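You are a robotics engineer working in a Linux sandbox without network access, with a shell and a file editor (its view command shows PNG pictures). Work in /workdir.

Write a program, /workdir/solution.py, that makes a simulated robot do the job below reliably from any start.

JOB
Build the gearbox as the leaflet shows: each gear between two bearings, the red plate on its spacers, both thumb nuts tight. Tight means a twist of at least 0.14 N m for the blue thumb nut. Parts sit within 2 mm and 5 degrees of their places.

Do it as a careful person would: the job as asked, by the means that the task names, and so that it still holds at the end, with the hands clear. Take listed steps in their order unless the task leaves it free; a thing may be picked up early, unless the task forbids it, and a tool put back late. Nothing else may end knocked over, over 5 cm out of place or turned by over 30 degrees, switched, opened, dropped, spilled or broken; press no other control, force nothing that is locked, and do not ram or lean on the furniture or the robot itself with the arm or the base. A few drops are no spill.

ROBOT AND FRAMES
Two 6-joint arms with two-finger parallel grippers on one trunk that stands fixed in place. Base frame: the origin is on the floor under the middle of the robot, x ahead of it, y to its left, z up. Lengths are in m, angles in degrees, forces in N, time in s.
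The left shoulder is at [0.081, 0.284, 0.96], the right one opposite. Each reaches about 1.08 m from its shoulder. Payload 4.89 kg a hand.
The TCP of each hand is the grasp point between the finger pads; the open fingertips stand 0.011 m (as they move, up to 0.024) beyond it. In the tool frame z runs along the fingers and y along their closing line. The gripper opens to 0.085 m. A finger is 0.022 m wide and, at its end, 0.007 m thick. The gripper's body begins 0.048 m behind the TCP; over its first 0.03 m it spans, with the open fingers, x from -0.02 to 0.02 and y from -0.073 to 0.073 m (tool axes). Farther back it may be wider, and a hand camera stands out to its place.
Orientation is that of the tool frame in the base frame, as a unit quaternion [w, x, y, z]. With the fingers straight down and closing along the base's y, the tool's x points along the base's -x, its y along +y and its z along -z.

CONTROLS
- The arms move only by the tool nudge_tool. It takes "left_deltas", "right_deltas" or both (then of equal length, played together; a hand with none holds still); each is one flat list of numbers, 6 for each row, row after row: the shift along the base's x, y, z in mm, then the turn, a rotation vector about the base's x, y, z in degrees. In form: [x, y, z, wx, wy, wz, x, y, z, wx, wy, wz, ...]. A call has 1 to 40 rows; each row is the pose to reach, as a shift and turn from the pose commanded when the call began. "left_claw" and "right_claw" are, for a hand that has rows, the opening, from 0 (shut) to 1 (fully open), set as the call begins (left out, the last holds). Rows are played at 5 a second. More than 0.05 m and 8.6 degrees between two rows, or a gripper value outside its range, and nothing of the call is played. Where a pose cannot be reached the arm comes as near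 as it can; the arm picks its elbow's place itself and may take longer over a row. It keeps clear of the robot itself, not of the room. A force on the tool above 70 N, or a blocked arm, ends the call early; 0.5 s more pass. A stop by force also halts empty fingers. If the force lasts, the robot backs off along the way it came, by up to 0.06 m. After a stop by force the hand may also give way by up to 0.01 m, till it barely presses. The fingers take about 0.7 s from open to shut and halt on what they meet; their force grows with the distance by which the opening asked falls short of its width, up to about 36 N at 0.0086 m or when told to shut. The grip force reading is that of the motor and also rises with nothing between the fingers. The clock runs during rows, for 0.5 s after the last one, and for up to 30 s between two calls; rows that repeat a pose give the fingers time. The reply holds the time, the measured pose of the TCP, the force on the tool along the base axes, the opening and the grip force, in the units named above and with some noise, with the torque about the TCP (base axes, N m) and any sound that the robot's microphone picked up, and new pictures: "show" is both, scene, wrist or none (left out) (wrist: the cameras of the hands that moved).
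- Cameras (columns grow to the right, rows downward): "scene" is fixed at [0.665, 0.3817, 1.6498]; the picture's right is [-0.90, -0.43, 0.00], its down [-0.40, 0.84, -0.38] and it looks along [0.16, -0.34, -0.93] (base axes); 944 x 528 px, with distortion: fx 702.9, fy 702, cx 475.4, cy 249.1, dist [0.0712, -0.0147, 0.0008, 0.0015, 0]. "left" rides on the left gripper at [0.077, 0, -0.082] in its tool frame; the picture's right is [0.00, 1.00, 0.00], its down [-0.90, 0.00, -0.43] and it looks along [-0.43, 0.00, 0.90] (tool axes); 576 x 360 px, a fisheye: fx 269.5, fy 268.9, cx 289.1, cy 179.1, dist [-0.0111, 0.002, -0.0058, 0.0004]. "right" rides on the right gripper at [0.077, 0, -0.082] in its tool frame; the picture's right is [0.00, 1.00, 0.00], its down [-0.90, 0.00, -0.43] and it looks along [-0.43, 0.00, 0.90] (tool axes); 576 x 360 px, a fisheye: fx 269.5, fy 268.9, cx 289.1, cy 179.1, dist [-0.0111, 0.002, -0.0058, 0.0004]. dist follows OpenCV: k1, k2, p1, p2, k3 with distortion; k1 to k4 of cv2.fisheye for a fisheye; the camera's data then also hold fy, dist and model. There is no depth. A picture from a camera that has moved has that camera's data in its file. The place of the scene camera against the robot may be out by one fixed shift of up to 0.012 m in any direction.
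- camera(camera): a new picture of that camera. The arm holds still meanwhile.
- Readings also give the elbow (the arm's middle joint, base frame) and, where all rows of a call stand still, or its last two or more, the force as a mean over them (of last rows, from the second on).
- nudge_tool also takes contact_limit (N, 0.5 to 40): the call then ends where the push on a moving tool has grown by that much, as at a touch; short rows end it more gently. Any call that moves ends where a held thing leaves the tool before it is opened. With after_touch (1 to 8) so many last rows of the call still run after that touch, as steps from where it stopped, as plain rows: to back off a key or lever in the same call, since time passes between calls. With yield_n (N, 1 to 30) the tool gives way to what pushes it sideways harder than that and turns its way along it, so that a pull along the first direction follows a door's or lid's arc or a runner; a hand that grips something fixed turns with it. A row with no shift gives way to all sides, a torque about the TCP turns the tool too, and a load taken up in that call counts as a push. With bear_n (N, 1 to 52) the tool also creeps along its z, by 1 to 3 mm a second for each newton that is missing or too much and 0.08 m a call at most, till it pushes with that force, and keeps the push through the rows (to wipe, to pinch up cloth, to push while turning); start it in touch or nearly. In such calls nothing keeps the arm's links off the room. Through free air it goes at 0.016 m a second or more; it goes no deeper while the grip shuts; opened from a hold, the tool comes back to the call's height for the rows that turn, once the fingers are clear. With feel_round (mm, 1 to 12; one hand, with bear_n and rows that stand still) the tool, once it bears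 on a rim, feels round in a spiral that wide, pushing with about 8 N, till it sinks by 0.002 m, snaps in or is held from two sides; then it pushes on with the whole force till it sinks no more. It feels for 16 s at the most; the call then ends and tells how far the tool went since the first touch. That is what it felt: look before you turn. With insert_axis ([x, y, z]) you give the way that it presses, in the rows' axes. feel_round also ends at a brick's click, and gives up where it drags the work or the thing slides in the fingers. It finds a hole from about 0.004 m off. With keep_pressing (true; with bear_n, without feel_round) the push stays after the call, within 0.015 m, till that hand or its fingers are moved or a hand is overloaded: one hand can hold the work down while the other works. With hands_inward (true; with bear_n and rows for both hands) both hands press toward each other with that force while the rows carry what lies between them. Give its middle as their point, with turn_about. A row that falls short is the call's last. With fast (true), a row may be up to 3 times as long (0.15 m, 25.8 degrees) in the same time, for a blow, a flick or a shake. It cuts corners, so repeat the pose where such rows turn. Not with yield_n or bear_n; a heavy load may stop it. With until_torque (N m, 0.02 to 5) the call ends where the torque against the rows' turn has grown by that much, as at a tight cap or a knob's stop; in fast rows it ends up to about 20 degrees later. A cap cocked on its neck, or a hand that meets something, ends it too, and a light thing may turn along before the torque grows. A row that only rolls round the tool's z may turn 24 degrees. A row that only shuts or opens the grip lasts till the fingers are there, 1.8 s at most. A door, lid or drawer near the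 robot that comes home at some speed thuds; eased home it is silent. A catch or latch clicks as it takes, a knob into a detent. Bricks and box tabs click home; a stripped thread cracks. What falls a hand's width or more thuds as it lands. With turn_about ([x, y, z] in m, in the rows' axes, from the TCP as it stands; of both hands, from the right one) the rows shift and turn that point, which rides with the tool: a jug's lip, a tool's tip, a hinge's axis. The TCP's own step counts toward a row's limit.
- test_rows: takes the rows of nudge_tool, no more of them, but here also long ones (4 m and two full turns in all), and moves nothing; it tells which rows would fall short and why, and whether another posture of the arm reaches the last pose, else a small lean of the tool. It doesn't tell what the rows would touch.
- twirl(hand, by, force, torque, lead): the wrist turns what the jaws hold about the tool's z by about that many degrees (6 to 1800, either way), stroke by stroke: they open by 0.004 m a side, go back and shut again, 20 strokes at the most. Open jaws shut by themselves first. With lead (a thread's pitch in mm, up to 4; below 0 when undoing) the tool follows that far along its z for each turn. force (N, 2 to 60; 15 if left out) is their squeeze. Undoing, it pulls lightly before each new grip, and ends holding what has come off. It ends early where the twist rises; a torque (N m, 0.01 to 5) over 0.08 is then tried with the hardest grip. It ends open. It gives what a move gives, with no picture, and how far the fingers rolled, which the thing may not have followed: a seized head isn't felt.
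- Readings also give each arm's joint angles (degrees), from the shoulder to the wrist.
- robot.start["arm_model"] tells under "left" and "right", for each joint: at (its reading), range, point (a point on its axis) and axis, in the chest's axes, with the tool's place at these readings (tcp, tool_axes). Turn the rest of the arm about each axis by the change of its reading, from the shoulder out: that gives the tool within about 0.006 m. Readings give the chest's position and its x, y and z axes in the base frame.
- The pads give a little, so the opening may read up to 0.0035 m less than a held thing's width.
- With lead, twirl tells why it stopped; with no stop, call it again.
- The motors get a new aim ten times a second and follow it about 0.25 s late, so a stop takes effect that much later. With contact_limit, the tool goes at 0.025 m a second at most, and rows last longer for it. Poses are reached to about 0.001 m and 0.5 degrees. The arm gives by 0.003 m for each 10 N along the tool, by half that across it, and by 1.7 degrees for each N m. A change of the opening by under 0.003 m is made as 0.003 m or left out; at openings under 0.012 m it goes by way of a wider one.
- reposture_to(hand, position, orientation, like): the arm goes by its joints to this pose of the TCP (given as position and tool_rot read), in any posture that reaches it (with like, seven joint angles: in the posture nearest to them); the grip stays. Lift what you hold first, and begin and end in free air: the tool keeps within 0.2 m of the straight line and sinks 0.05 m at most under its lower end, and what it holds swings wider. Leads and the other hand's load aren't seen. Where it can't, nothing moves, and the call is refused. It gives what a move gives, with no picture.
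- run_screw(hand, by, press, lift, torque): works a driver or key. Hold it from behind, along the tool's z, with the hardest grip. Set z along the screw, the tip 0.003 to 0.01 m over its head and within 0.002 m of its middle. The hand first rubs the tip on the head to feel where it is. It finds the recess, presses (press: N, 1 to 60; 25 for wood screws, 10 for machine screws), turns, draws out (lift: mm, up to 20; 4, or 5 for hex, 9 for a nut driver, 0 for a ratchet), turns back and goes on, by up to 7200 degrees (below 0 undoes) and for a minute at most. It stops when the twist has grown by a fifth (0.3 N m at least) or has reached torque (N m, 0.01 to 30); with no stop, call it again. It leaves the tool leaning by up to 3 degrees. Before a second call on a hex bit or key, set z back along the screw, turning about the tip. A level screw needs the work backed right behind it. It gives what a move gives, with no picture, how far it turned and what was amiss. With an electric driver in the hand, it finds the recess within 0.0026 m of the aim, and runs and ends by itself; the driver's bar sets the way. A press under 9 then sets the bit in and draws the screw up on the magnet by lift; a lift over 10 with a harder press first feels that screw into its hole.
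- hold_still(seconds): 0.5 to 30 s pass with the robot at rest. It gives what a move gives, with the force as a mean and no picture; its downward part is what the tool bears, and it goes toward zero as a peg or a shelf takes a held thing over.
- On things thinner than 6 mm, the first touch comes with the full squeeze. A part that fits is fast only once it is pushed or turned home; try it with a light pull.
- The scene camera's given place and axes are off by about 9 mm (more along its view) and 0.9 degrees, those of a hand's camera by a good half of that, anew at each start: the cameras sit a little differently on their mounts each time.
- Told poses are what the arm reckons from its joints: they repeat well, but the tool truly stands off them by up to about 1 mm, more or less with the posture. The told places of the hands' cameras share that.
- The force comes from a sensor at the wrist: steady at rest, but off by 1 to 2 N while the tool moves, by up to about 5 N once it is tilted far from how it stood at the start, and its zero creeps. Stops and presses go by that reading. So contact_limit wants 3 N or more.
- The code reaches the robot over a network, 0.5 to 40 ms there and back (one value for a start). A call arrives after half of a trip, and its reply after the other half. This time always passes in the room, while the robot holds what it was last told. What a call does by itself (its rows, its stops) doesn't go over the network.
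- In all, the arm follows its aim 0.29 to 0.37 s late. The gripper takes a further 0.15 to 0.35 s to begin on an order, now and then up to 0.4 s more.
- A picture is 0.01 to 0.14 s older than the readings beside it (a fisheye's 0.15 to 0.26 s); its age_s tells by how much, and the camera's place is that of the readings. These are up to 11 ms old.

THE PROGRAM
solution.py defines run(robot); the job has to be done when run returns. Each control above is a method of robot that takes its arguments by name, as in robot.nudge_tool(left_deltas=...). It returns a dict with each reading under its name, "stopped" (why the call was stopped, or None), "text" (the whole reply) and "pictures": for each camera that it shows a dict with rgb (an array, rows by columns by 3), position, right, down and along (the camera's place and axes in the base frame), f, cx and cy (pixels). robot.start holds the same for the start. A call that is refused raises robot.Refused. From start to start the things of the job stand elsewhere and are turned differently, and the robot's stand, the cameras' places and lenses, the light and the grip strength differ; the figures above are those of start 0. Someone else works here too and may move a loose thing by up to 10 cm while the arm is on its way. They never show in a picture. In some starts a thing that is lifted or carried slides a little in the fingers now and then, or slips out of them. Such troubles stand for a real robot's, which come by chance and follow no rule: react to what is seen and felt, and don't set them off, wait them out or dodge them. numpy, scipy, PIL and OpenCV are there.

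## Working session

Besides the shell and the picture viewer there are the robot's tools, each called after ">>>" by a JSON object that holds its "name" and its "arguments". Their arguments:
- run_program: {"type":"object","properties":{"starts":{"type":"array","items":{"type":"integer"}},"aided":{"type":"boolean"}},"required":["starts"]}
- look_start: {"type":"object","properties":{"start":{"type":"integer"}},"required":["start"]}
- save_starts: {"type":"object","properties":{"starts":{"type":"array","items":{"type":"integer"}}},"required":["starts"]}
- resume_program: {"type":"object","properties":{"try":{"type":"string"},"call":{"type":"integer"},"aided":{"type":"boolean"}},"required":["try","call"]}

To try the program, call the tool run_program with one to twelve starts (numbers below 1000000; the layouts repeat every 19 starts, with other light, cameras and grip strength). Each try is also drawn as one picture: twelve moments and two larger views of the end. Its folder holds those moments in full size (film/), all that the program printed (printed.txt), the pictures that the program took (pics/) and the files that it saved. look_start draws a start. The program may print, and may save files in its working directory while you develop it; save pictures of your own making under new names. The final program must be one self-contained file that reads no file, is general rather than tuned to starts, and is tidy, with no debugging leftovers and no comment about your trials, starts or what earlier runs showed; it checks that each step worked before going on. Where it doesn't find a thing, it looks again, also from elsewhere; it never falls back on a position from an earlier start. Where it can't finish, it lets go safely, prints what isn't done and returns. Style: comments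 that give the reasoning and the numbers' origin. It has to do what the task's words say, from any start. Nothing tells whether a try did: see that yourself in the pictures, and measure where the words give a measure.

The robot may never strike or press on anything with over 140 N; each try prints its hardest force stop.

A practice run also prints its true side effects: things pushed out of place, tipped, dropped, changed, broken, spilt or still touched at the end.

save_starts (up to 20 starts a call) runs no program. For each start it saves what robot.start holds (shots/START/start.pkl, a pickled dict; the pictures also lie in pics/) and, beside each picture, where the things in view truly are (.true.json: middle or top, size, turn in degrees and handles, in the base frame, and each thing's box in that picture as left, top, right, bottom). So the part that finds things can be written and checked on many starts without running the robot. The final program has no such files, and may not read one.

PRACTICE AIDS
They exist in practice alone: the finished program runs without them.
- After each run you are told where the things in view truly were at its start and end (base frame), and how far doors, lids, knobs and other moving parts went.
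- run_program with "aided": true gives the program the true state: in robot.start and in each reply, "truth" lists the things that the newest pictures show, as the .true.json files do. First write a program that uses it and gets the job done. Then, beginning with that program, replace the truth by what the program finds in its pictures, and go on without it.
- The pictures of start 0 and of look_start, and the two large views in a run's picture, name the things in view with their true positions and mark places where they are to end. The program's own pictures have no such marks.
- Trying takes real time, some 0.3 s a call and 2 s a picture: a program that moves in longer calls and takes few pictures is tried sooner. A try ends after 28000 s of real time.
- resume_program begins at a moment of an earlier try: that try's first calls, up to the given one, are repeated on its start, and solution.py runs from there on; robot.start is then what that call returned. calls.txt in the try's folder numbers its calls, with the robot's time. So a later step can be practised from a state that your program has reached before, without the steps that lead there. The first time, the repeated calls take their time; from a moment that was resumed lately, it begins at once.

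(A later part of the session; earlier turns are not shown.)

```bash
cd /workdir; cat src/00_head.py src/10_view.py
```

```text
"""Build the gearbox in the leaflet's order: lower bearings, gears, upper bearings,
spacers, red plate, thumb nuts.

Each hand first calibrates its own camera on the base plate.  Every part is then found
by fitting its outline to close-up pictures, gripped in a way that a reach and clearance
model allows, checked in the hand, and let down until it is felt to be home.
Lengths are in metres and angles in radians unless a name says otherwise.
"""
import collections
import copy
import functools
import itertools

import cv2
import numpy as np
from scipy.optimize import least_squares
from scipy.spatial.transform import Rotation

MM = 0.001
DEG = np.pi / 180
UP = np.array([0.0, 0.0, 1.0])


class Trouble(Exception):
    """A step did not work out; the text says how."""


# ---------------------------------------------------------------- geometry

DOWN = np.diag([-1.0, 1.0, -1.0])  # fingers straight down, camera towards the robot


def mm(*values):
    return MM * np.array(values, float)


def grid(*axes):
    """All combinations of the values on the axes, one to a row."""
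    return np.array(list(itertools.product(*axes)), float)


def unit(v):
    return v / np.maximum(np.linalg.norm(v, axis=-1, keepdims=True), 1e-12)


def turn(vector):
    """Rotation matrix of a rotation vector (or a stack of them)."""
    return Rotation.from_rotvec(vector).as_matrix()


def turn_between(a, b):
    """Rotation vector that takes orientation a to orientation b."""
    return Rotation.from_matrix(b @ a.T).as_rotvec()


def heading(angle):
    return np.stack([np.cos(angle), np.sin(angle), np.zeros_like(angle)], -1)


def wrap(angle):
    return (angle + np.pi) % (2 * np.pi) - np.pi


def swing_to(axis):
    """Rotation vector of the shortest turn from the vertical to this axis."""
    return unit(np.cross(UP, axis)) * np.arccos(np.clip(axis[2], -1, 1))


def carried(points, place, frame):
    """Points given in the tool frame, in the base frame, for one pose or a stack of them."""
    return place[..., None, :] + points @ np.swapaxes(frame, -1, -2)


def tilt_of(frame):
    """Angle between a part's axis and the vertical, whichever end is up."""
    return np.arccos(min(1.0, abs(frame[2, 2])))


def yaw_of(frame):
    return np.arctan2(frame[1, 0], frame[0, 0])


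def tool_frame(yaw, swing=(0.0, 0.0, 0.0)):
    return turn(swing) @ turn(UP * yaw) @ DOWN


def yaw_and_swing(frame):
    swing = swing_to(-frame[:, 2])
    return yaw_of(turn(-swing) @ frame @ DOWN), swing


# ---------------------------------------------------------------- the gripper's shape

FULL_OPENING = 0.085


def tip_reach(opening):
    """How far the fingertips stand beyond the TCP: they swing on a linkage (touched on a table)."""
    return np.interp(opening, [0.0, 0.012, 0.025, 0.038, 0.051, 0.064, 0.085],
                     [0.0244, 0.0245, 0.024, 0.0229, 0.0208, 0.018, 0.0111])


def finger_blocks(opening):
    """Convex pieces of both fingers in the tool frame, by their eight corners."""
    gap, tip = opening / 2 / MM, tip_reach(opening) / MM
    # Each between two cross-sections (half width, inner y, outer y, z in mm):
    # the thin end, the pad behind it, the linkage.
    pieces = [((11, gap, gap + 7, tip), (11, gap, gap + 7, tip - 6)),
              ((11, gap, gap + 14, tip - 7), (11, gap, gap + 14, tip - 38)),
              ((19, gap + 1, gap + 24, tip - 39), (19, 8, 58 + gap / 3, -58))]
    return MM * np.array([[(sx * half, side * y, z) for half, inner, outer, z in piece
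                           for sx in (-1, 1) for y in (inner, outer)]
                          for piece in pieces for side in (-1, 1)])


def spread(corners, step):
    """Points all through a block given by eight corners, at most step apart."""
    points = corners.reshape(2, 2, 2, 3)
    for _ in range(3):
        count = int(np.linalg.norm(points[1] - points[0], axis=-1).max() / step) + 2
        points = np.moveaxis(np.linspace(points[0], points[1], count), 0, 2)
    return points.reshape(-1, 3)


def box(xs, ys, zs):
    return MM * grid(xs, ys, zs)


# Behind the fingers, in the tool frame: knuckles, body and wrist, camera, cable plug.
HAND = np.vstack([spread(block, 0.016) for block in (
    box((-20, 20), (-73, 73), (-78, -48)), box((-40, 40), (-40, 40), (-200, -78)),
    box((60, 105), (-22, 22), (-125, -72)), box((-62, -30), (-18, 18), (-140, -90)))])


# ---------------------------------------------------------------- pictures

# Cues that an edge can show in.  The first four have a sign: brighter, warmer (orange against
# blue), redder or busier (as gear teeth are) on the outside.  ANY is an edge of either sign.
LIGHT, WARM, RED, BUSY, ANY = range(5)


def sample(image, pixels):
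    """Bilinear values at an array of pixels; zero outside the image."""
    flat = np.float32(pixels).reshape(-1, 2)
    rows = np.zeros((len(flat) // 1024 + 1, 1024, 2), np.float32)  # remap wants a picture's shape
    rows.reshape(-1, 2)[:len(flat)] = flat
    values = cv2.remap(image, rows, None, cv2.INTER_LINEAR).reshape(-1, *image.shape[2:])
    return values[:len(flat)].reshape(pixels.shape[:-1] + image.shape[2:])


def blur(image, sigma):
    return cv2.GaussianBlur(image, (0, 0), sigma)


def cue_images(rgb):
    """The signed cues, as ratios, which a shadow does not change."""
    red, green, blue = cv2.split(np.float32(rgb))
    grey = (red + green + blue) / 3
    light, level = np.log(grey + 12), blur(grey, 6) + 12
    slope = np.hypot(*np.gradient(blur(light, 0.7)))
    busy = np.log(1 + blur(slope, 1.3) / (np.median(slope) + 0.003))
    return light, (red - blue) / level, (red - green) / level, busy


def edge_fields(rgb, clear):
    """For each cue, the gradient over the strongest one nearby, so that faint edges count like
    strong ones.  For ANY the angle is doubled, which drops the sign."""
    fields = []
    for image in cue_images(rgb):
        dy, dx = np.gradient(blur(image, 0.7))
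        size = np.hypot(dx, dy)
        grain = 2.5 * np.median(size[clear > 0]) + 0.004  # most of a picture is plain
        fields.append((dx + 1j * dy) * clear / (blur(cv2.dilate(size, np.ones((3, 3))), 1) + grain))
    fields.append(fields[LIGHT] ** 2 / (np.abs(fields[LIGHT]) + 0.05))
    return [np.float32(np.dstack([f.real, f.imag])) for f in fields]


class View:
    """One picture of a hand camera.  Its pose follows from the tool's pose and the arm's mount."""

    def __init__(self, picture, arm):
        self.rgb, self.lens, self.arm = picture["rgb"], picture, arm
        self.tool, self.frame = arm.place, arm.frame
        # The pixels that show the scene: inside the lens's circle and off the fingers.
        self.clear = np.zeros(self.rgb.shape[:2], np.uint8)
        cv2.circle(self.clear, (int(picture["cx"]), int(picture["cy"])), int(1.04 * picture["f"]), 1, -1)
        self.clear[[0, 1, -2, -1]] = 0
        self._mask(self.tool + finger_blocks(arm.opening) @ self.frame.T)
        fields = np.vstack(edge_fields(self.rgb, self.clear))
        self.sharp, self.soft = np.int16(1000 * fields), np.int16(1000 * blur(fields, 1.3))

    @property
    def eye(self):
        return self.tool + self.frame @ self.arm.camera_at

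    def project(self, points):
        """Pixels of points in the base frame, by OpenCV's fisheye model."""
        seen = (points - self.eye) @ (self.frame @ self.arm.camera_axes)
        off_axis = np.hypot(seen[..., 0], seen[..., 1]) + 1e-12
        angle = np.minimum(np.arctan2(off_axis, seen[..., 2]), 1.5)
        bent = angle * np.polyval(np.r_[self.lens["dist"][::-1], 1.0], angle * angle) / off_axis
        return np.stack([seen[..., 0] * bent * self.lens["f"] + self.lens["cx"],
                         seen[..., 1] * bent * self.lens["fy"] + self.lens["cy"]], -1)

    def _mask(self, blocks):
        for block in blocks:
            corners = cv2.convexHull(np.int32(np.round(self.project(block))))
            cv2.fillConvexPoly(self.clear, corners, 0)
            cv2.polylines(self.clear, [corners], True, 0, 4)

    def without(self, things):
        """The same view, less what these things cover."""
        view = copy.copy(self)
        view.clear = self.clear.copy()
        view._mask(block for thing in things for block in thing.blocks())
        return view

    def shows(self, points):
        return sample(self.clear, self.project(points)) > 0


# ---------------------------------------------------------------- fitting outlines

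# An outline is an array with a row for each sample: point, tangent, outward, cue, weight.
POINT, TANGENT, OUTWARD, CUE, WEIGHT = slice(0, 3), slice(3, 6), slice(6, 9), 9, 10


def outline(points, tangents, outward, cue, weight=1.0):
    rows = np.empty((len(points), 11))
    rows[:, POINT], rows[:, TANGENT], rows[:, OUTWARD] = points, tangents, outward
    rows[:, CUE], rows[:, WEIGHT] = cue, weight
    return rows


def circle(centre, radius, cue, weight=1.0):
    count = max(14, int(2.5 * radius / MM))
    out = heading(np.arange(count) * 2 * np.pi / count)
    return outline(centre + radius * out, np.cross(UP, out), out, cue, weight)


def rectangle(half, corner, cue, weight=1.0, step=0.004):
    """The straight sides of a rectangle with rounded corners."""
    sides = []
    for across, along in (0, 1), (1, 0):
        spots = np.linspace(-1, 1, int(2 * half[along] / step)) * (half[along] - corner)
        for out in np.eye(3)[across], -np.eye(3)[across]:
            points = half[across] * out + np.outer(spots, np.eye(3)[along])
            sides.append(outline(points, np.eye(3)[along], out, cue, weight))
    return np.vstack(sides)


class Probe:
    """A thing's outline as it would appear in one view."""

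    def __init__(self, view, kind, centre, frame):
        self.view, self.centre = view, centre
        rows = kind.edges((view.eye - centre) @ frame)
        self.points = centre + rows[:, POINT] @ frame.T
        # Across the edge as the camera sees it, pointing outward.
        across = unit(np.cross(rows[:, TANGENT] @ frame.T, self.points - view.eye))
        across *= np.where(np.sum(across * (rows[:, OUTWARD] @ frame.T), 1) < 0, -1, 1)[:, None]
        self.pixels = view.project(self.points)
        step = (view.project(self.points + 1e-4 * across) - self.pixels) / 1e-4
        self.normal, self.pull = unit(step), across * np.linalg.norm(step, axis=1, keepdims=True)
        angle = np.arctan2(step[:, 1], step[:, 0]) * np.where(rows[:, CUE] == ANY, 2, 1)
        weights = rows[:, WEIGHT] * sample(view.clear, self.pixels)
        self.expected = np.float32(heading(angle)[:, :2] * weights[:, None] / 1000)
        self.layer = np.float32(rows[:, CUE] * len(view.clear))
        self.seen = np.abs(weights).sum()

    def agreement(self, shifts, soft=False):
        """How well each sample meets an edge of its sort, for stacks of pixel shifts."""
        pixels = np.float32(self.pixels) + np.float32(shifts)
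        pixels[..., 1] = np.clip(pixels[..., 1], 0, len(self.view.clear) - 1) + self.layer
        found = sample(self.view.soft if soft else self.view.sharp, pixels)
        return found[..., 0] * self.expected[:, 0] + found[..., 1] * self.expected[:, 1]

    def equations(self, window):
        """Normal equations for the shift and turn that bring the samples onto nearby edges."""
        offsets = np.linspace(-2.5, 2.5, 15) * window
        votes = np.maximum(self.agreement(offsets[:, None, None] * self.normal), 0) ** 3
        votes *= np.exp(-0.5 * (offsets[:, None] / window) ** 2)
        slopes = np.c_[self.pull, np.cross(self.points - self.centre, self.pull)]
        weights = np.sqrt(votes.sum(0)) + 1e-9
        return (slopes.T * weights) @ slopes, slopes.T @ (offsets @ votes / weights)


def match(views, kind, centre, frame):
    """Mean agreement of the outline with the views: about 0.6 for a good fit, 0 for none."""
    probes = [Probe(view, kind, centre, frame) for view in views]
    return sum(p.agreement(np.zeros(2)).sum() for p in probes) / (sum(p.seen for p in probes) + 5)


def refine(views, kind, centre, frame, freedoms, windows=(2.0, 2.0, 1.5, 1.5, 1.0, 1.0, 1.0)):
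    """Draw an outline onto the edges.  freedoms: the shifts and turns allowed, as rows of six."""
    for window in windows:
        # Damping keeps still what the pictures can't tell: 6 mm or 30 degrees weigh as a pixel.
        matrix, vector = np.diag([3e4] * 3 + [3.0] * 3), np.zeros(6)
        for view in views:
            more, further = Probe(view, kind, centre, frame).equations(window)
            matrix, vector = matrix + more, vector + further
        step = np.linalg.solve(freedoms @ matrix @ freedoms.T, freedoms @ vector) @ freedoms
        centre, frame = centre + step[:3], turn(step[3:]) @ frame
    return centre, frame


FREE = np.eye(6)
SLIDING = FREE[[0, 1]]
LEVEL = FREE[[0, 1, 2, 5]]
FLAT = FREE[[0, 1, 5]]


def search_flat(view, kind, around, half, yaws, pitch):
    """Best place and frame of a flat outline at around's height, by correlation in plan view."""
    rows = kind.edges(UP)
    rim = int(np.linalg.norm(rows[:, :2], axis=1).max() / pitch) + 2
    xs, ys = (pitch * np.arange(-int(h / pitch) - rim, int(h / pitch) + rim + 1) for h in half)
    plan = around + np.stack(np.meshgrid(xs, ys, [0.0]), -1)[:, :, 0]
    pixels = view.project(plan)
    fields = edge_fields(sample(view.rgb, pixels), sample(view.clear, pixels))
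    planes = np.array([blur(field, 1.2) for field in fields]).transpose(0, 3, 1, 2).copy()
    cues, best = rows[:, CUE].astype(int), (-np.inf,)
    for yaw in yaws:
        frame = turn(yaw * UP)
        cells = rim + np.int32(np.round(rows[:, POINT] @ frame.T / pitch))
        outward = rows[:, OUTWARD] @ frame.T
        angles = np.arctan2(outward[:, 1], outward[:, 0]) * np.where(cues == ANY, 2, 1)
        total = np.zeros((len(ys) - 2 * rim, len(xs) - 2 * rim), np.float32)
        for (x, y, _), cue, expected in zip(cells, cues, heading(angles) * rows[:, WEIGHT, None]):
            for plane, factor in zip(planes[cue], np.float32(expected)):
                total += factor * plane[y:y + total.shape[0], x:x + total.shape[1]]
        y, x = np.unravel_index(total.argmax(), total.shape)
        if total[y, x] > best[0]:
            best = total[y, x], plan[y + rim, x + rim], frame
    return best[1:]


def find_flat(view, kind, around, half, yaws, pitch, rises=(0,), freedoms=FLAT):
    """A flat thing anywhere within half of around, tried at several heights, and its match."""
    poses = [refine([view], kind, *search_flat(view, kind, around + rise * UP, half, yaws, pitch),
                    freedoms, (3, 3, 2, 2, 1.5, 1)) for rise in rises]
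    scores = [match([view], kind, *pose) for pose in poses]
    return Thing(kind, *poses[np.argmax(scores)]), max(scores)
```

```bash
cd /workdir; cat src/20_kit.py
```

```text
# ---------------------------------------------------------------- the kit (sizes measured on its parts)

def column(x, y, radius, bottom, top):
    """Corners of an upright prism around a circle (mm)."""
    ring = radius * heading(np.arange(16) * np.pi / 8) + [x, y, 0]
    return MM * np.vstack([ring + bottom * UP, ring + top * UP])


class Flat:
    """A plate-like thing.  Its frame lies in the middle of its top face, y along its length."""

    def __init__(self, name, edges, blocks=(), radius=None, usual=None):
        self.name, self.rows, self.blocks = name, np.vstack(edges), blocks
        self.radius, self.usual = radius, usual  # as for Round; only of a plate that is gripped

    def edges(self, eye):
        return self.rows


class Round:
    """A turned part, the same from both ends.  Its frame lies in its middle, z along its axis.

    body: radius and half height of the cylinder that is gripped (mm); stub: the same of a shaft.
    rims: the body's silhouette as it shows in a cue: radius, half height, cue, weight.
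    rings: circles on the end that faces the camera: radius, height, cue, weight.
    usual: what match() gives for a clear sight of it.
    """

    def __init__(self, name, body, rims, rings, usual, stub=None):
        self.name, self.usual = name, usual
        self.radius, self.half = mm(*body)
        self.stub, self.length = mm(*(stub or body))
        self.blocks = [column(0, 0, r, -h, h) for r, h in {body, stub or body}]
        self.rims = [(r * MM, h * MM, circle(np.zeros(3), r * MM, cue, weight))
                     for r, h, cue, weight in rims]
        self.rings = [circle(h * MM * UP, r * MM, cue, weight) for r, h, cue, weight in rings]

    def edges(self, eye):
        end = np.array([1, 1, 1 if eye[2] > 0 else -1])
        eye = eye * end
        aside, bearing = np.hypot(*eye[:2]), np.arctan2(eye[1], eye[0])
        slant = np.arctan2(aside, eye[2])
        rows = list(self.rings) if slant < 70 * DEG else []
        for radius, half, ring in self.rims:
            for face in 1, -1:  # a face's edge is silhouette where just one of face and wall is seen
                shown = (ring[:, OUTWARD] @ eye > radius) != (face * eye[2] > half)
                rows.append(ring[shown] + face * half * np.eye(11)[2])
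            count = int(half * np.sin(slant) / (1.25 * MM))
            if aside > radius and count:
                heights = ((np.arange(count) + 0.5) / count * 2 - 1) * half
                rows += [outline(radius * out + np.outer(heights, UP), UP, out, *ring[0, CUE:])
                         for out in heading(bearing + np.arccos(radius / aside) * np.array([-1, 1]))]
        rows = np.vstack(rows)
        rows[:, :CUE] *= np.tile(end, 3)
        return rows

    def rest_height(self, axis):
        """Height of the middle over a level surface that the part touches."""
        upright, lying = abs(axis[2]), np.hypot(axis[0], axis[1])
        return max(self.half * upright + self.radius * lying, self.length * upright + self.stub * lying)


class Thing:
    def __init__(self, kind, centre, frame):
        self.kind, self.centre, self.frame = kind, centre, frame

    def point(self, local):
        return self.centre + local @ self.frame.T

    def blocks(self):
        return [self.point(block) for block in self.kind.blocks]


SMALL_BEARING = Round("small bearing", (11, 4), [(11, 4, ANY, 0.3)],
                      [(8.9, 4, WARM, 1), (5.8, 4, WARM, -1)], 0.72)
LARGE_BEARING = Round("large bearing", (14, 4), [(14, 4, ANY, 0.3)],
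                      [(11.9, 4, WARM, -1), (7.8, 4, WARM, 1)], 0.75)
SMALL_GEAR = Round("small gear", (13.5, 6), [(14.2, 6, WARM, -1)],
                   [(1.8, 16, LIGHT, 1), (6.1, 7.5, WARM, 1)], 0.74, stub=(4, 16))
MEDIUM_GEAR = Round("medium gear", (18.5, 6), [(20.8, 6, BUSY, -1)],
                    [(1.8, 16, LIGHT, 1.5), (4, 16, LIGHT, -1), (7.3, 9, BUSY, -1), (17.5, 6, BUSY, 1)],
                    0.48, stub=(4, 16))
LARGE_GEAR = Round("large gear", (26.5, 6), [(27.4, 6, LIGHT, 1)],
                   [(2.9, 16, LIGHT, 1), (5.9, 16, LIGHT, -1)], 0.68, stub=(6, 16))
SPACER = Round("spacer", (7, 14), [(6.7, 14, LIGHT, 1)], [(3.1, 14, LIGHT, 0.7)], 0.74)
NUT = Round("thumb nut", (11, 7), [(10.8, 6.5, LIGHT, 0.6), (10.3, 6, WARM, 0.6)],
            [(3, 7, LIGHT, 1)], 0.7)

SHAFTS = {"large": -32.5, "medium": 12.9, "small": 45.75}  # mm along the base plate
POSTS, POST_HEIGHT = (-76, 76), 49
POCKETS = [(y, 14 if size == "large" else 11) for size, y in SHAFTS.items()]  # place, radius

BOARD_TOP, BOARD_THICKNESS = 0.748, 8 * MM  # the height is a first guess; a touch measures it
BOARD = Flat("board", [rectangle(mm(150, 280), 5 * MM, WARM, step=0.012)],
             [box((-150, 150), (-280, 280), (-8, 0))])
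# Built into the board: rails under the red plate, stands for the gears, pegs for the spacers.
FIXTURES = Flat("fixtures", [BOARD.rows],
                [box((-115, -55), (y - 4, y + 4), (0, 8)) for y in (-62, 62)]
                + [column(85, y, r, 0, 10) for y, r in ((-170, 10), (155, 8), (225, 8))]
                + [column(-75, y, 2.5, 0, 14) for y in (-160, -220)])

BASE_THICKNESS = 8 * MM
SCREW_SPOTS = MM * grid((-24, 24), (-66, 66), [0.5])
SCREW = Flat("screw", [circle(np.zeros(3), 2.6 * MM, LIGHT)])
SCREWS = [circle(spot, 2.6 * MM, LIGHT) for spot in SCREW_SPOTS]
BASE = Flat("base plate",
            [rectangle(mm(33, 88), 12 * MM, ANY), *SCREWS,
             *[circle(mm(0, y, 3), (r + 3) * MM, ANY) for y, r in POCKETS]],
            [box((-33, 33), (-88, 88), (-8, 0)), *[column(0, y, r + 4, 0, 4) for y, r in POCKETS],
             *[column(0, y, 3.5, 0, POST_HEIGHT) for y in POSTS]])

# For aiming: only the screws and the long sides, which look the same from either end.
BASE_MARKS = Flat("base plate", [*SCREWS, BASE.rows[np.abs(BASE.rows[:, 0]) == 33 * MM][::3]])

PLATE_TOP = 37  # over the base plate, when it lies on the spacers
PLATE = Flat("red plate",
             [rectangle(mm(22, 88), 12 * MM, RED, -1),
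              *[circle(mm(0, y, 0), (r - 2.3) * MM, RED) for y, r in POCKETS],
              *[circle(mm(0, y, 0), 3.6 * MM, RED) for y in POSTS]],
             [box((-22, 22), (-88, 88), (-9, 0))], radius=22 * MM, usual=0.7)


# ---------------------------------------------------------------- what stands where

class Terrain:
    """A height map, one cell a millimetre, of the table and the things given."""

    ORIGIN, CELLS = np.array([0.35, -0.8]), (950, 1600)

    def __init__(self, board, things):
        self.table = board.centre[2] - BOARD_THICKNESS
        self.heights = np.full(self.CELLS, self.table, np.float32)
        # Keep out behind the board, where the leaflet leans back at up to 70 degrees, and
        # half a metre to either side, where a wall or other things may stand.
        blocks = [board.point(box((178 + h / 2.75, 900), (-900, 900), [h + 12])) for h in range(0, 300, 10)]
        blocks += [board.point(box((-200, 900), (500 * side, 900 * side), [300])) for side in (-1, 1)]
        blocks += [block for thing in (board, *things) for block in thing.blocks()]
        for block in sorted(blocks, key=lambda b: b[:, 2].max()):
            cells = np.int32(np.round((block[:, :2] - self.ORIGIN) / MM))[:, ::-1].copy()
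            cv2.fillConvexPoly(self.heights, cv2.convexHull(cells), float(block[:, 2].max()))
        self.grown = {0: self.heights}

    def height(self, points, margin=0):
        """The highest top within margin (whole mm) of each point."""
        if margin not in self.grown:
            disc = cv2.getStructuringElement(cv2.MORPH_ELLIPSE, (2 * margin + 1,) * 2)
            self.grown[margin] = cv2.dilate(self.heights, disc)
        cells = np.int32((points[..., :2] - self.ORIGIN) / MM + 0.5).clip(0, np.array(self.CELLS) - 1)
        return self.grown[margin][cells[..., 0], cells[..., 1]]

    def gap(self, points, margin):
        """Least height of the points over the map, taken over the last but one axis."""
        return (points[..., 2] - self.height(points, margin)).min(-1)


# ---------------------------------------------------------------- finding parts

# Axes that a loose part may have, about 15 degrees apart over a half sphere.
LEANS = [turn(tilt * DEG * heading(k * 2 * np.pi / count * (0.5 if tilt == 90 else 1)))
         for tilt, count in ((15, 6), (30, 12), (45, 17), (60, 20), (75, 23), (90, 12))
         for k in range(count)]


def nearest_views(views, point, count=4):
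    return sorted((view for view in views if view.shows(point)),
                  key=lambda view: np.linalg.norm(view.eye - point))[:count]


def scan(views, kind, centre, frame, shifts):
    """A coarse match() for many shifts of one pose."""
    total, seen = np.zeros(len(shifts)), 5.0
    for view in views:
        probe = Probe(view, kind, centre, frame)
        moved = view.project(centre + shifts) - view.project(centre)
        total += probe.agreement(moved[:, None], soft=True).sum(1)
        seen += probe.seen
    return total / seen


def locate(views, kind, near, ground):
    """The round part that best explains the views within about 12 mm of near, and how well
    (1 is usual).  Leaning and lying poses are tried unless it clearly stands upright."""
    shifts = MM * grid(range(-12, 13, 2), range(-12, 13, 2), (-8, -4, 0, 4, 8))
    floor = np.r_[near[:2], ground.height(near)]

    def best(frames, freedoms, count):
        tries = []
        for frame in frames:
            centre = floor + kind.rest_height(frame[:, 2]) * UP
            scores = scan(views, kind, centre, frame, shifts)
            tries.append((scores.max(), centre + shifts[scores.argmax()], frame))
        tries.sort(key=lambda t: -t[0])
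        poses = [refine(views, kind, centre, frame, freedoms) for _, centre, frame in tries[:count]]
        return max(((match(views, kind, *pose) / kind.usual, pose) for pose in poses), key=lambda t: t[0])

    quality, pose = best([np.eye(3)], FREE[:3], 1)
    free, leaning = best([np.eye(3)] + (LEANS if quality < 0.9 else []), FREE, 4)
    if free > quality + 0.06 and tilt_of(leaning[1]) > 5 * DEG:
        quality, pose = free, leaning
    return Thing(kind, *pose), quality


def candidates(views, kind, board, ground):
    """Places on and around the board that look most like an upright part of this kind, best first."""
    tile = MM * grid(np.arange(-28.75, 30, 2.5), np.arange(-28.75, 30, 2.5), [0])
    spots, scores = [], []
    for middle in board.point(MM * grid(range(-210, 181, 60), range(-390, 391, 60), [0])):
        points = middle + tile
        points[:, 2] = ground.height(points) + kind.length
        spots.append(points)
        scores.append(scan(nearest_views(views, middle), kind, middle, np.eye(3), points - middle))
    spots, scores = np.vstack(spots), np.concatenate(scores)
    while scores.max() > 0:
        spot = spots[scores.argmax()]
        yield spot
        scores[np.linalg.norm((spots - spot)[:, :2], axis=1) < kind.radius + 6 * MM] = 0
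```

```bash
cd /workdir; cat src/30_arm.py
```

```text
# ---------------------------------------------------------------- one arm

class Arm:
    """Moves one hand to absolute poses, knows what it can reach and takes its pictures."""

    def __init__(self, robot, name):
        self.robot, self.name = robot, name
        self.side = 1 if name == "left" else -1
        self.offset = np.zeros(3)  # added to its readings, so that both arms agree on places
        self.held = None  # the part in the fingers, as a Thing in the tool frame
        self._measure_links(robot.start)
        self._read(robot.start)
        self._resync()
        # The camera in the tool frame: as told for now, calibrated later.
        told = robot.start["pictures"][name]
        axes = self.frame.T @ np.array([told["right"], told["down"], told["along"]]).T
        self.camera_axes = Rotation.from_matrix(axes).as_matrix()
        self.camera_at = self.frame.T @ (np.array(told["position"]) - self.place)

    def _measure_links(self, start):
        model = start["arm_model"][self.name]
        point, axis = np.array(model["point"]), np.array(model["axis"])
        across = axis[1]

        def flat(v):
            return np.linalg.norm(v - (v @ across) * across)

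        self.shoulder = point[0] + start["chest position"]
        self.stretch = flat(point[3] - point[1]) + flat(point[4] - point[3])
        self.sidestep = (point[5] - point[0]) @ across
        self.wrist_link = abs((point[6] - point[5]) @ axis[5])
        self.hand_length = abs((np.array(model["tcp"]) - point[5]) @ axis[6])

    def _read(self, reply):
        w, x, y, z = reply[self.name + "_tool_rot"]
        self.place = reply[self.name + "_position"] + self.offset
        self.frame = Rotation.from_quat([x, y, z, w]).as_matrix()
        self.force = np.array(reply[self.name + "_ft_force"])
        self.opening = reply[self.name + "_finger_gap"]
        self.reply = reply

    def _resync(self):
        self.aim, self.aim_frame = self.place.copy(), self.frame.copy()

    def posture(self, place, frame):
        """Shoulder pan, wrist roll, spare reach and the wrist's joints for (stacks of) poses."""
        along = frame[..., 2]
        outer = place - self.hand_length * along
        rel = outer - self.shoulder
        pan = (np.arctan2(rel[..., 1], rel[..., 0])
               - np.arcsin(self.sidestep / np.hypot(rel[..., 0], rel[..., 1])))
        across = heading(pan + np.pi / 2)
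        link = unit(np.cross(along, across))
        inner = outer - self.wrist_link * link
        forearm = inner - self.sidestep * across
        spare = self.stretch - np.linalg.norm(forearm - self.shoulder, axis=-1)
        spare = np.where(np.abs(np.sum(along * across, -1)) < 0.94, spare, -1.0)  # wrist singularity
        roll = np.arctan2(np.sum(frame[..., 1] * link, -1), -np.sum(frame[..., 0] * link, -1))
        return pan, -roll, spare, np.stack([outer, inner, forearm], -2)

    def spare_reach(self, place, frame):
        """How far the elbow is from straight (m); negative too beyond the roll joint's range."""
        _, roll, spare, _ = self.posture(place, frame)
        return np.where(np.abs(roll) < 165 * DEG, spare, -1.0)

    def clearance(self, terrain, place, frame):
        """Height over the terrain of the hand's body and of the wrist, whose joints are 65 mm round."""
        wrist = self.posture(place, frame)[3]
        return np.minimum(terrain.gap(carried(HAND, place, frame), 12), terrain.gap(wrist, 12) - 0.065)

    def _unwound(self, place, frame):
        """Yaw and swing, with the yaw counted the way that the roll joint has to go."""
        pan, roll, _, _ = self.posture(place, frame)
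        yaw, swing = yaw_and_swing(frame)
        return pan + roll + wrap(yaw - pan - roll), swing

    def leg(self, start, end, step):
        """Poses from start to end, eased at both ends and within a row's limits."""
        (yaw0, swing0), (yaw1, swing1) = self._unwound(*start), self._unwound(*end)
        angle = np.linalg.norm(swing1 - swing0) + abs(yaw1 - yaw0)
        count = int(max(1, np.ceil(np.linalg.norm(end[0] - start[0]) / step - 1e-6),
                        np.ceil(angle / (8.3 * DEG))))
        speeds = np.r_[0.5, np.ones(count - 1), 0.5] if count > 2 and step > 0.01 else np.ones(count)
        return [(start[0] + s * (end[0] - start[0]),
                 tool_frame(yaw0 + s * (yaw1 - yaw0), swing0 + s * (swing1 - swing0)))
                for s in np.cumsum(speeds) / speeds.sum()]

    def play(self, poses, opening=None, **options):
        """Play poses as the rows of one call.  Returns why it stopped, or None."""
        rows = [np.r_[(p - self.aim) / MM, turn_between(self.aim_frame, f) / DEG] for p, f in poses]
        options[self.name + "_deltas"] = [float(v) for v in np.ravel(rows)]
        if opening is not None:
            options[self.name + "_claw"] = float(np.clip(opening / FULL_OPENING, 0, 1))
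        self._read(self.robot.nudge_tool(**options))
        self.aim, self.aim_frame = poses[-1]
        # A stop or a pose out of reach leaves the commanded pose near where the tool is.
        off = np.linalg.norm(self.place - self.aim) - 0.3 * MM * np.linalg.norm(self.force)
        if (self.reply["stopped"] or off > 2 * MM
                or np.linalg.norm(turn_between(self.frame, self.aim_frame)) > 1.5 * DEG):
            self._resync()
        return self.reply["stopped"]

    def move(self, *stops, step=0.045, settle=0, opening=None, **options):
        """Go through (place, frame) stops in straight legs, in as few calls as the limits allow."""
        poses, last = [], (self.aim, self.aim_frame)
        for stop in stops:
            poses += [last] * bool(poses) + self.leg(last, stop, step)
            last = stop
        poses += [last] * settle
        while poses:
            turns = [np.linalg.norm(turn_between(self.aim_frame, f)) for _, f in poses[:40]]
            count = next((i for i, t in enumerate(turns) if t > 168 * DEG), len(turns))
            now, poses = poses[:count], poses[count:]
            stopped = self.play(now, opening, **{k: v for k, v in options.items()
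                                                 if k != "show" or not poses})
            opening = None
            if stopped:
                return stopped
        return None

    def go(self, *stops, **options):
        """As move, where nothing should be met."""
        stopped = self.move(*stops, **options)
        if stopped:
            raise Trouble(f"the {self.name} arm was stopped: {stopped}")

    def feel(self, place, limit=6.0, step=1.5 * MM):
        """Go there slowly, ending at a touch of limit N.  Returns how far short it ended."""
        way = unit(place - self.aim)
        self.move((place, self.aim_frame), step=step, contact_limit=limit)
        return (place - self.place) @ way

    def grip(self, opening):
        self.go((self.aim, self.aim_frame), opening=opening, settle=1)

    def look(self, *stops, **options):
        """Go there and take a picture; two still rows let it catch up with the readings."""
        self.go(*(stops or [(self.aim, self.aim_frame)]), settle=2, show="wrist", **options)
        return View(self.reply["pictures"][self.name], self)

    def twirl(self, **options):
        self._read(self.robot.twirl(hand=self.name, **options))
        self._resync()
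        return self.reply["stopped"]

    def correct(self, by):
        self.offset, self.place, self.aim = self.offset + by, self.place + by, self.aim + by

    def lifted(self, place, frame, floor):
        """The same pose, raised until the hand and what it holds are above floor."""
        points = np.vstack([HAND, *finger_blocks(0.02), *finger_blocks(FULL_OPENING),
                            *(self.held.blocks() if self.held else [])])
        return place + max(0.0, floor - carried(points, place, frame)[:, 2].min()) * UP, frame

    def route(self, terrain, floor, place, frame):
        """Stops that lead up over floor, across, and to just above the pose.  If the straight way
        swings the hand into something or out of reach, it goes higher or nearer the body."""
        start, end = self.lifted(self.aim, self.aim_frame, floor), self.lifted(place, frame, floor)
        for rise, back in (0, 0), (0.03, 0), (0.03, 0.04), (0.06, 0.06), (0.1, 0.1):
            vias = [(p + rise * UP - back * unit(p - self.shoulder), f) for p, f in (start, end)]
            poses = self.leg(*vias, 0.02)
            places, frames = np.array([p for p, _ in poses]), np.array([f for _, f in poses])
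            if (all(self.lifted(p, f, floor - 5 * MM)[0][2] == p[2] for p, f in poses)
                    and self.posture(places, frames)[2].min() > 0
                    and self.clearance(terrain, places, frames).min() > 0):
                break
        stops, last = [], (self.aim, self.aim_frame)
        for stop in start, *vias, end:
            if np.linalg.norm(stop[0] - last[0]) > MM or not np.allclose(stop[1], last[1]):
                stops.append(stop)
                last = stop
        return stops[:-1] + [end]

    def viewpoint(self, terrain, floor, target, yaws, distance=0.17, slant=25 * DEG, tilt=0.0):
        """A pose from which the camera sees target, at the first of the yaws that serves.
        The fingers lean away from the shoulder as far as the reach demands."""
        ray = np.array([-np.sin(slant), 0, np.cos(slant)])
        outward = np.cross(heading(self.posture(target, DOWN)[0]), UP)
        for more, yaw in itertools.product(np.arange(0, 50, 5) * DEG, yaws):
            frame = tool_frame(yaw, outward * (tilt + more))
            place, _ = self.lifted(target - frame @ (self.camera_at + distance * ray), frame, floor)
            if self.spare_reach(place, frame) > 0.01 and self.clearance(terrain, place, frame) > 0:
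                return place, frame
        return None


def calibrate(arm, views, guess, felt):
    """Find how the camera really sits on the hand, from the base plate's four screws as seen from
    several sides.  guess is within 3 cm of the plate; felt tells that its height is exact."""
    yaw, sightings = yaw_of(guess.frame), []
    for view in views:
        base, _ = find_flat(view, BASE, guess.centre, (0.03, 0.03), yaw + np.arange(-3, 4) * DEG,
                            MM, rises=mm(-16, -8, 0, 8, 16), freedoms=FREE)
        for spot in SCREW_SPOTS:
            pose = refine([view], SCREW, base.point(spot), base.frame, SLIDING)
            if match([view], SCREW, *pose) > 0.25:
                sightings.append((view, spot, view.project(pose[0])))
    told_at, told_axes = arm.camera_at, arm.camera_axes

    def base_for(x):
        return Thing(BASE, guess.centre + x[6:9] * MM, turn((yaw + x[9] * DEG) * UP))

    def misses(x):
        """Pixel errors; then the told mount, trusted to about 5 mm and half a degree."""
        arm.camera_at, arm.camera_axes = told_at + x[:3] * MM, told_axes @ turn(x[3:6] * DEG)
        errors = [view.project(base_for(x).point(spot)) - pixel for view, spot, pixel in sightings]
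        return np.r_[np.ravel(errors), x[:3] / 30, x[3:6] / 3, x[8] * 5 * felt]

    x = least_squares(misses, np.zeros(10), loss="soft_l1", f_scale=0.4).x
    if np.sum(np.linalg.norm(misses(x)[:-7].reshape(-1, 2), axis=1) < 1.2) < 3 * len(views):
        arm.camera_at, arm.camera_axes = told_at, told_axes
        raise Trouble("the base plate's screws were not seen well enough")
    return base_for(x)
```

```bash
cd /workdir; cat src/40_plan.py; cat t_plan.py; cat data.py
```

```text
# ---------------------------------------------------------------- choosing a grip

# A step of the leaflet.  y and z: where the part's frame ends, in mm on the base plate.
# engage: how many mm above that it first meets what it goes onto.
# grips, best first: a point so many mm up from the fingertips goes so many mm over that frame.
Step = collections.namedtuple("Step", "kind y z engage grips")

BEARINGS = {"large": LARGE_BEARING, "medium": SMALL_BEARING, "small": SMALL_BEARING}
# The medium gear goes in first: it has a neighbour on either side, 0.4 and 0.9 mm away.
GEARS = {"medium": MEDIUM_GEAR, "small": SMALL_GEAR, "large": LARGE_GEAR}
STEPS = (
    # A lower bearing is held by its upper half, since the pocket's rim is 4 mm high.
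    [Step(kind, SHAFTS[size], 4, 4, [(2, 2.3), (1, 2.5)]) for size, kind in BEARINGS.items()]
    + [Step(kind, SHAFTS[size], 17, 12, [(6, 0.5), (4, 2), (0, 1)]) for size, kind in GEARS.items()]
    + [Step(kind, SHAFTS[size], 30, 7, [(4, 2.5), (2, 2.3), (1, 2.5)]) for size, kind in BEARINGS.items()]
    + [Step(SPACER, y, 14, POST_HEIGHT, [(8, 4), (4, 6), (-0.5, 1)]) for y in POSTS]
    + [Step(PLATE, 0, PLATE_TOP, POST_HEIGHT - 28, [(5, -4), (4, -2.5)])]
    # A nut drops 6 mm down the post before it meets the thread, and then takes six turns.
    + [Step(NUT, y, POST_HEIGHT + 1, 6, [(6, 2.5), (3, 3), (0, 1)]) for y in POSTS])

# A pose of the tool at a part.  early: how far above it the fingertips may land on something.
Stance = collections.namedtuple("Stance", "cost place frame opening early")
Plan = collections.namedtuple("Plan", "cost arm hold pick put final")
NOWHERE = Stance(np.inf, None, None, None, None)
HOVER = 0.07  # the most that a tool is lifted to be clear of the posts


@functools.lru_cache(maxsize=None)
def finger_points(width, opening):
    """The space that the fingers sweep between these openings: pads closely, linkage coarsely."""
    wide, shut = finger_blocks(opening), finger_blocks(width)
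    return np.vstack([spread(block, 4 * MM) for block in (*wide[:4], *shut[:2])]
                     + [spread(block, 9 * MM) for block in wide[4:]])


def hold_for(kind, lean, bite, at, spin=0.0):
    """A part in the tool frame.  With a positive lean the camera's side of the hand is raised."""
    frame = (turn(spin * UP) @ DOWN @ turn([0, lean, 0])).T
    return Thing(kind, (tip_reach(2 * kind.radius) - bite * MM) * UP - at * MM * frame[:, 2], frame)


def best_stance(arm, terrain, hold, thing, spares, earlies=(0.0,), square=False):
    """The roomiest tool pose that has the held part where thing is.  A round part may be turned
    about its axis or taken from its other end.  spares: how much wider than it the fingers open."""
    frames = thing.frame[None]
    if isinstance(hold.kind, Round):
        frames = thing.frame @ turn(np.outer(np.arange(0, 360, 10) * DEG, UP))
        frames = np.vstack([frames, frames * [1, -1, -1]])
    tools = frames @ hold.frame.T
    places = thing.centre - tools @ hold.centre
    spare = np.minimum(arm.spare_reach(places, tools), arm.spare_reach(places + HOVER * UP, tools))
    usable = (spare > 4 * MM) & (tools[:, 2, 2] < -0.25)
    places, tools, spare = places[usable], tools[usable], spare[usable]
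    # A bent elbow, little roll and a level closing line are better; so is closing across the
    # base plate, where its ends and screws are in sight.
    costs = (0.7 * (spare < 0.015) + 0.15 * np.abs(arm.posture(places, tools)[1])
             + 4 * np.abs(tools[:, 2, 1]) + square * 2 * np.abs(tools[:, :, 1] @ thing.frame[:, 1]))
    costs[arm.clearance(terrain, places, tools) < 5 * MM] = np.inf
    best, width = NOWHERE, 2 * hold.kind.radius
    for (narrow, spare), early in itertools.product(enumerate(spares), earlies):
        points = carried(finger_points(width, width + spare), places + early * UP, tools)
        room = np.select([terrain.gap(points, margin) > 0.7 * MM for margin in (7, 4, 2)], [0, 1, 3], np.inf)
        total = costs + room + narrow + 0.5 * early / MM
        if len(total) and total.min() < best.cost:
            i = total.argmin()
            best = Stance(total[i], places[i], tools[i], width + spare, early)
    return best


def best_plan(arms, terrain, step, part, goals, final):
    """The best way to take part to one of the goals with one grip, or None.  Leaning the hand
    about its closing line gains reach and lets it set a lying part upright."""
    best = None
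    spins = (-np.pi / 2, np.pi / 2) if part.kind is PLATE else (0.0,)
    for lean in sorted((*range(-30, 71, 5),), key=abs):
        for (rank, grip), spin, (second, arm) in itertools.product(
                enumerate(step.grips), spins, enumerate(arms)):
            cost = abs(lean) / 8 + rank + 0.3 * second
            if best and cost >= best.cost:
                continue
            hold = hold_for(part.kind, lean * DEG, *grip, spin)
            pick = best_stance(arm, terrain, hold, part, mm(12, 6))
            for goal in goals if pick.cost < np.inf else []:
                put = best_stance(arm, terrain, hold, goal, mm(7),
                                  mm(0, 1.5) if final else mm(0, 2, 5), square=final)
                if cost + pick.cost + put.cost < (best.cost if best else np.inf):
                    best = Plan(cost + pick.cost + put.cost, arm, hold, pick, put, final)
    return best


def free_spots(arms, terrain, board, count=3):
    """Bare places on the board with room for the fingers, within the reach of both arms if may be."""
    bare = np.abs(terrain.heights - board.centre[2]) < 0.5 * MM
    room = cv2.distanceTransform(np.uint8(bare), cv2.DIST_L2, 3) * MM
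    spots = board.point(MM * grid(range(-120, 121, 10), range(-250, 251, 10), [0]))
    cells = np.int32((spots[:, :2] - terrain.ORIGIN) / MM)
    reach = np.min([arm.posture(spots + 0.1 * UP, DOWN[None])[2] for arm in arms], 0)
    merit = np.minimum(room[cells[:, 0], cells[:, 1]], 0.045) + 0.3 * np.minimum(reach, 0.03)
    for _ in range(count):
        spot = spots[merit.argmax()]
        merit[np.linalg.norm(spots - spot, axis=1) < 0.06] = -np.inf
        yield spot


import data,main as M,numpy as np,time,pickle,sys
from main import *
class R: pass
def truth_things(T):
    out=[]
    for t in T:
        kind=data.kind_of(M,t['name']);c=np.array(t['centre'])
        if kind: out.append(Thing(kind,c,np.eye(3)));out[-1].t=t
        elif 'top plate' in t['name']: out.append(Thing(PLATE,c+[0,0,.005],np.eye(3)))
    return out
if __name__=='__main__':
  MT=pickle.load(open('mounts.pkl','rb'))
  for k in map(int,sys.argv[1:]):
    r=R();r.start=pickle.load(open(f'shots/{k}/start.pkl','rb'));arms=[Arm(r,'right'),Arm(r,'left')]
    T,b,V,_=data.views(k,M,MT[k]);loose=truth_things(T);t0=time.time()
    board=Thing(BOARD,b,np.eye(3));fixed=[Thing(FIXTURES,b,np.eye(3)),Thing(BASE,b+[.035,0,.008],np.eye(3))];base=fixed[1]
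    for th in loose:
        if th.kind is not PLATE and th.t['tilt']:
            vs=[v for v in V if isinstance(v.tag,tuple) and list(v.tag[1])==list(th.t['centre'])]
            f,q=locate(vs,th.kind,th.centre,Terrain(board,[]));print('   ',th.kind.name,th.t['tilt'],round(tilt_of(f.frame)/DEG,1),np.round((f.centre-th.centre)/MM,1),round(q,2));th.frame=f.frame
    line=''
    for st in STEPS:
        goal=Thing(st.kind,base.point(mm(0,st.y,st.z)),base.frame)
        for rep in range(3):
            ps=[]
            for p in loose:
                if p.kind is st.kind:
                    te=Terrain(board,fixed+[o for o in loose if o is not p])
                    pl=best_plan(arms,te,st,p,[goal],True)
                    if not pl:
                        goals=[Thing(p.kind,s+p.kind.length*UP,np.eye(3)) for s in free_spots(arms,te,board)]
                        pl=best_plan(arms,te,st,p,goals,False)
                    if pl: ps.append((pl.cost+20*(not pl.final),pl,p))
            if not ps: line+=' NONE:'+st.kind.name;break
            _,pl,p=min(ps,key=lambda a:a[0]);loose.remove(p)
            lean=np.degrees(np.arctan2(pl.hold.frame[0,2],-pl.hold.frame[2,2]))
            line+=' %s%s%s%.0f/%.0f'%(st.kind.name[0]+st.kind.name.split()[-1][0],'' if pl.final else '~',pl.arm.name[0].upper(),lean+0,pl.cost)
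            if pl.final: fixed.append(goal);break
            loose.append(Thing(p.kind,pl.put.place+pl.put.frame@pl.hold.centre,np.eye(3)))
    print(k,line,'%.0fs'%(time.time()-t0),flush=True)
import pickle,glob,numpy as np,cv2
def logfile(k):
    return [f for r in('008','009','010') for f in glob.glob(f'/workdir/runs/{r}_start{k}/log.pkl')][0]
def get(k): return pickle.load(open(logfile(k),'rb'))
class FA: pass
def views(k,M,mounts=None):
    """dataset as Views; mounts: {hand:(at,axes)}"""
    T,b,L=get(k);arms={};out=[]
    for r in L:
        h=r['hand'];p=r['picture']
        if h not in arms:
            a=arms[h]=FA();a.name=h
            u,_,vt=np.linalg.svd(r['frame'].T@np.array([p['right'],p['down'],p['along']]).T)
            a.camera_axes=u@vt;a.camera_at=r['frame'].T@(p['position']-r['place'])
            if mounts: a.camera_at,a.camera_axes=mounts[h]
        a=arms[h];a.place,a.frame,a.opening=r['place'],r['frame'],r['opening']
        v=M.View(p,a);v.tag=r['tag'];v.hand=h;out.append(v)
    return T,b,out,arms
def sheet(ims,nc,out):
    h=max(i.shape[0] for i in ims);w=max(i.shape[1] for i in ims)
    ims=[cv2.copyMakeBorder(i,0,h-i.shape[0],0,w-i.shape[1],0) for i in ims]
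    while len(ims)%nc: ims.append(np.zeros_like(ims[0]))
    cv2.imwrite(out,np.vstack([np.hstack(ims[i:i+nc]) for i in range(0,len(ims),nc)])[...,::-1])
def kind_of(M,name):
    return {'small sealed bearing':M.SMALL_BEARING,'large sealed bearing':M.LARGE_BEARING,'small gear':M.SMALL_GEAR,'medium gear':M.MEDIUM_GEAR,'large gear':M.LARGE_GEAR,'spacer sleeve':M.SPACER,'blue thumb nut':M.NUT}.get(name)
def draw(M,v,kind,c,f,half=45,size=200):
    p=M.Probe(v,kind,c,f);u=v.project(c)
    im=cv2.getRectSubPix(v.rgb,(2*half,2*half),(float(u[0]),float(u[1])));s=size/2/half
    im=np.uint8(255*(cv2.resize(im,(size,size),interpolation=cv2.INTER_CUBIC)/255.)**0.7)
    for q,a in zip(p.pixels,p.agreement(np.zeros(2))):
        x,y=(q-u+half)*s-0.5
        cv2.circle(im,(int(x*16),int(y*16)),14,(0,255,0) if a>0.25 else (255,0,0),-1,cv2.LINE_AA,4)
    return im
```

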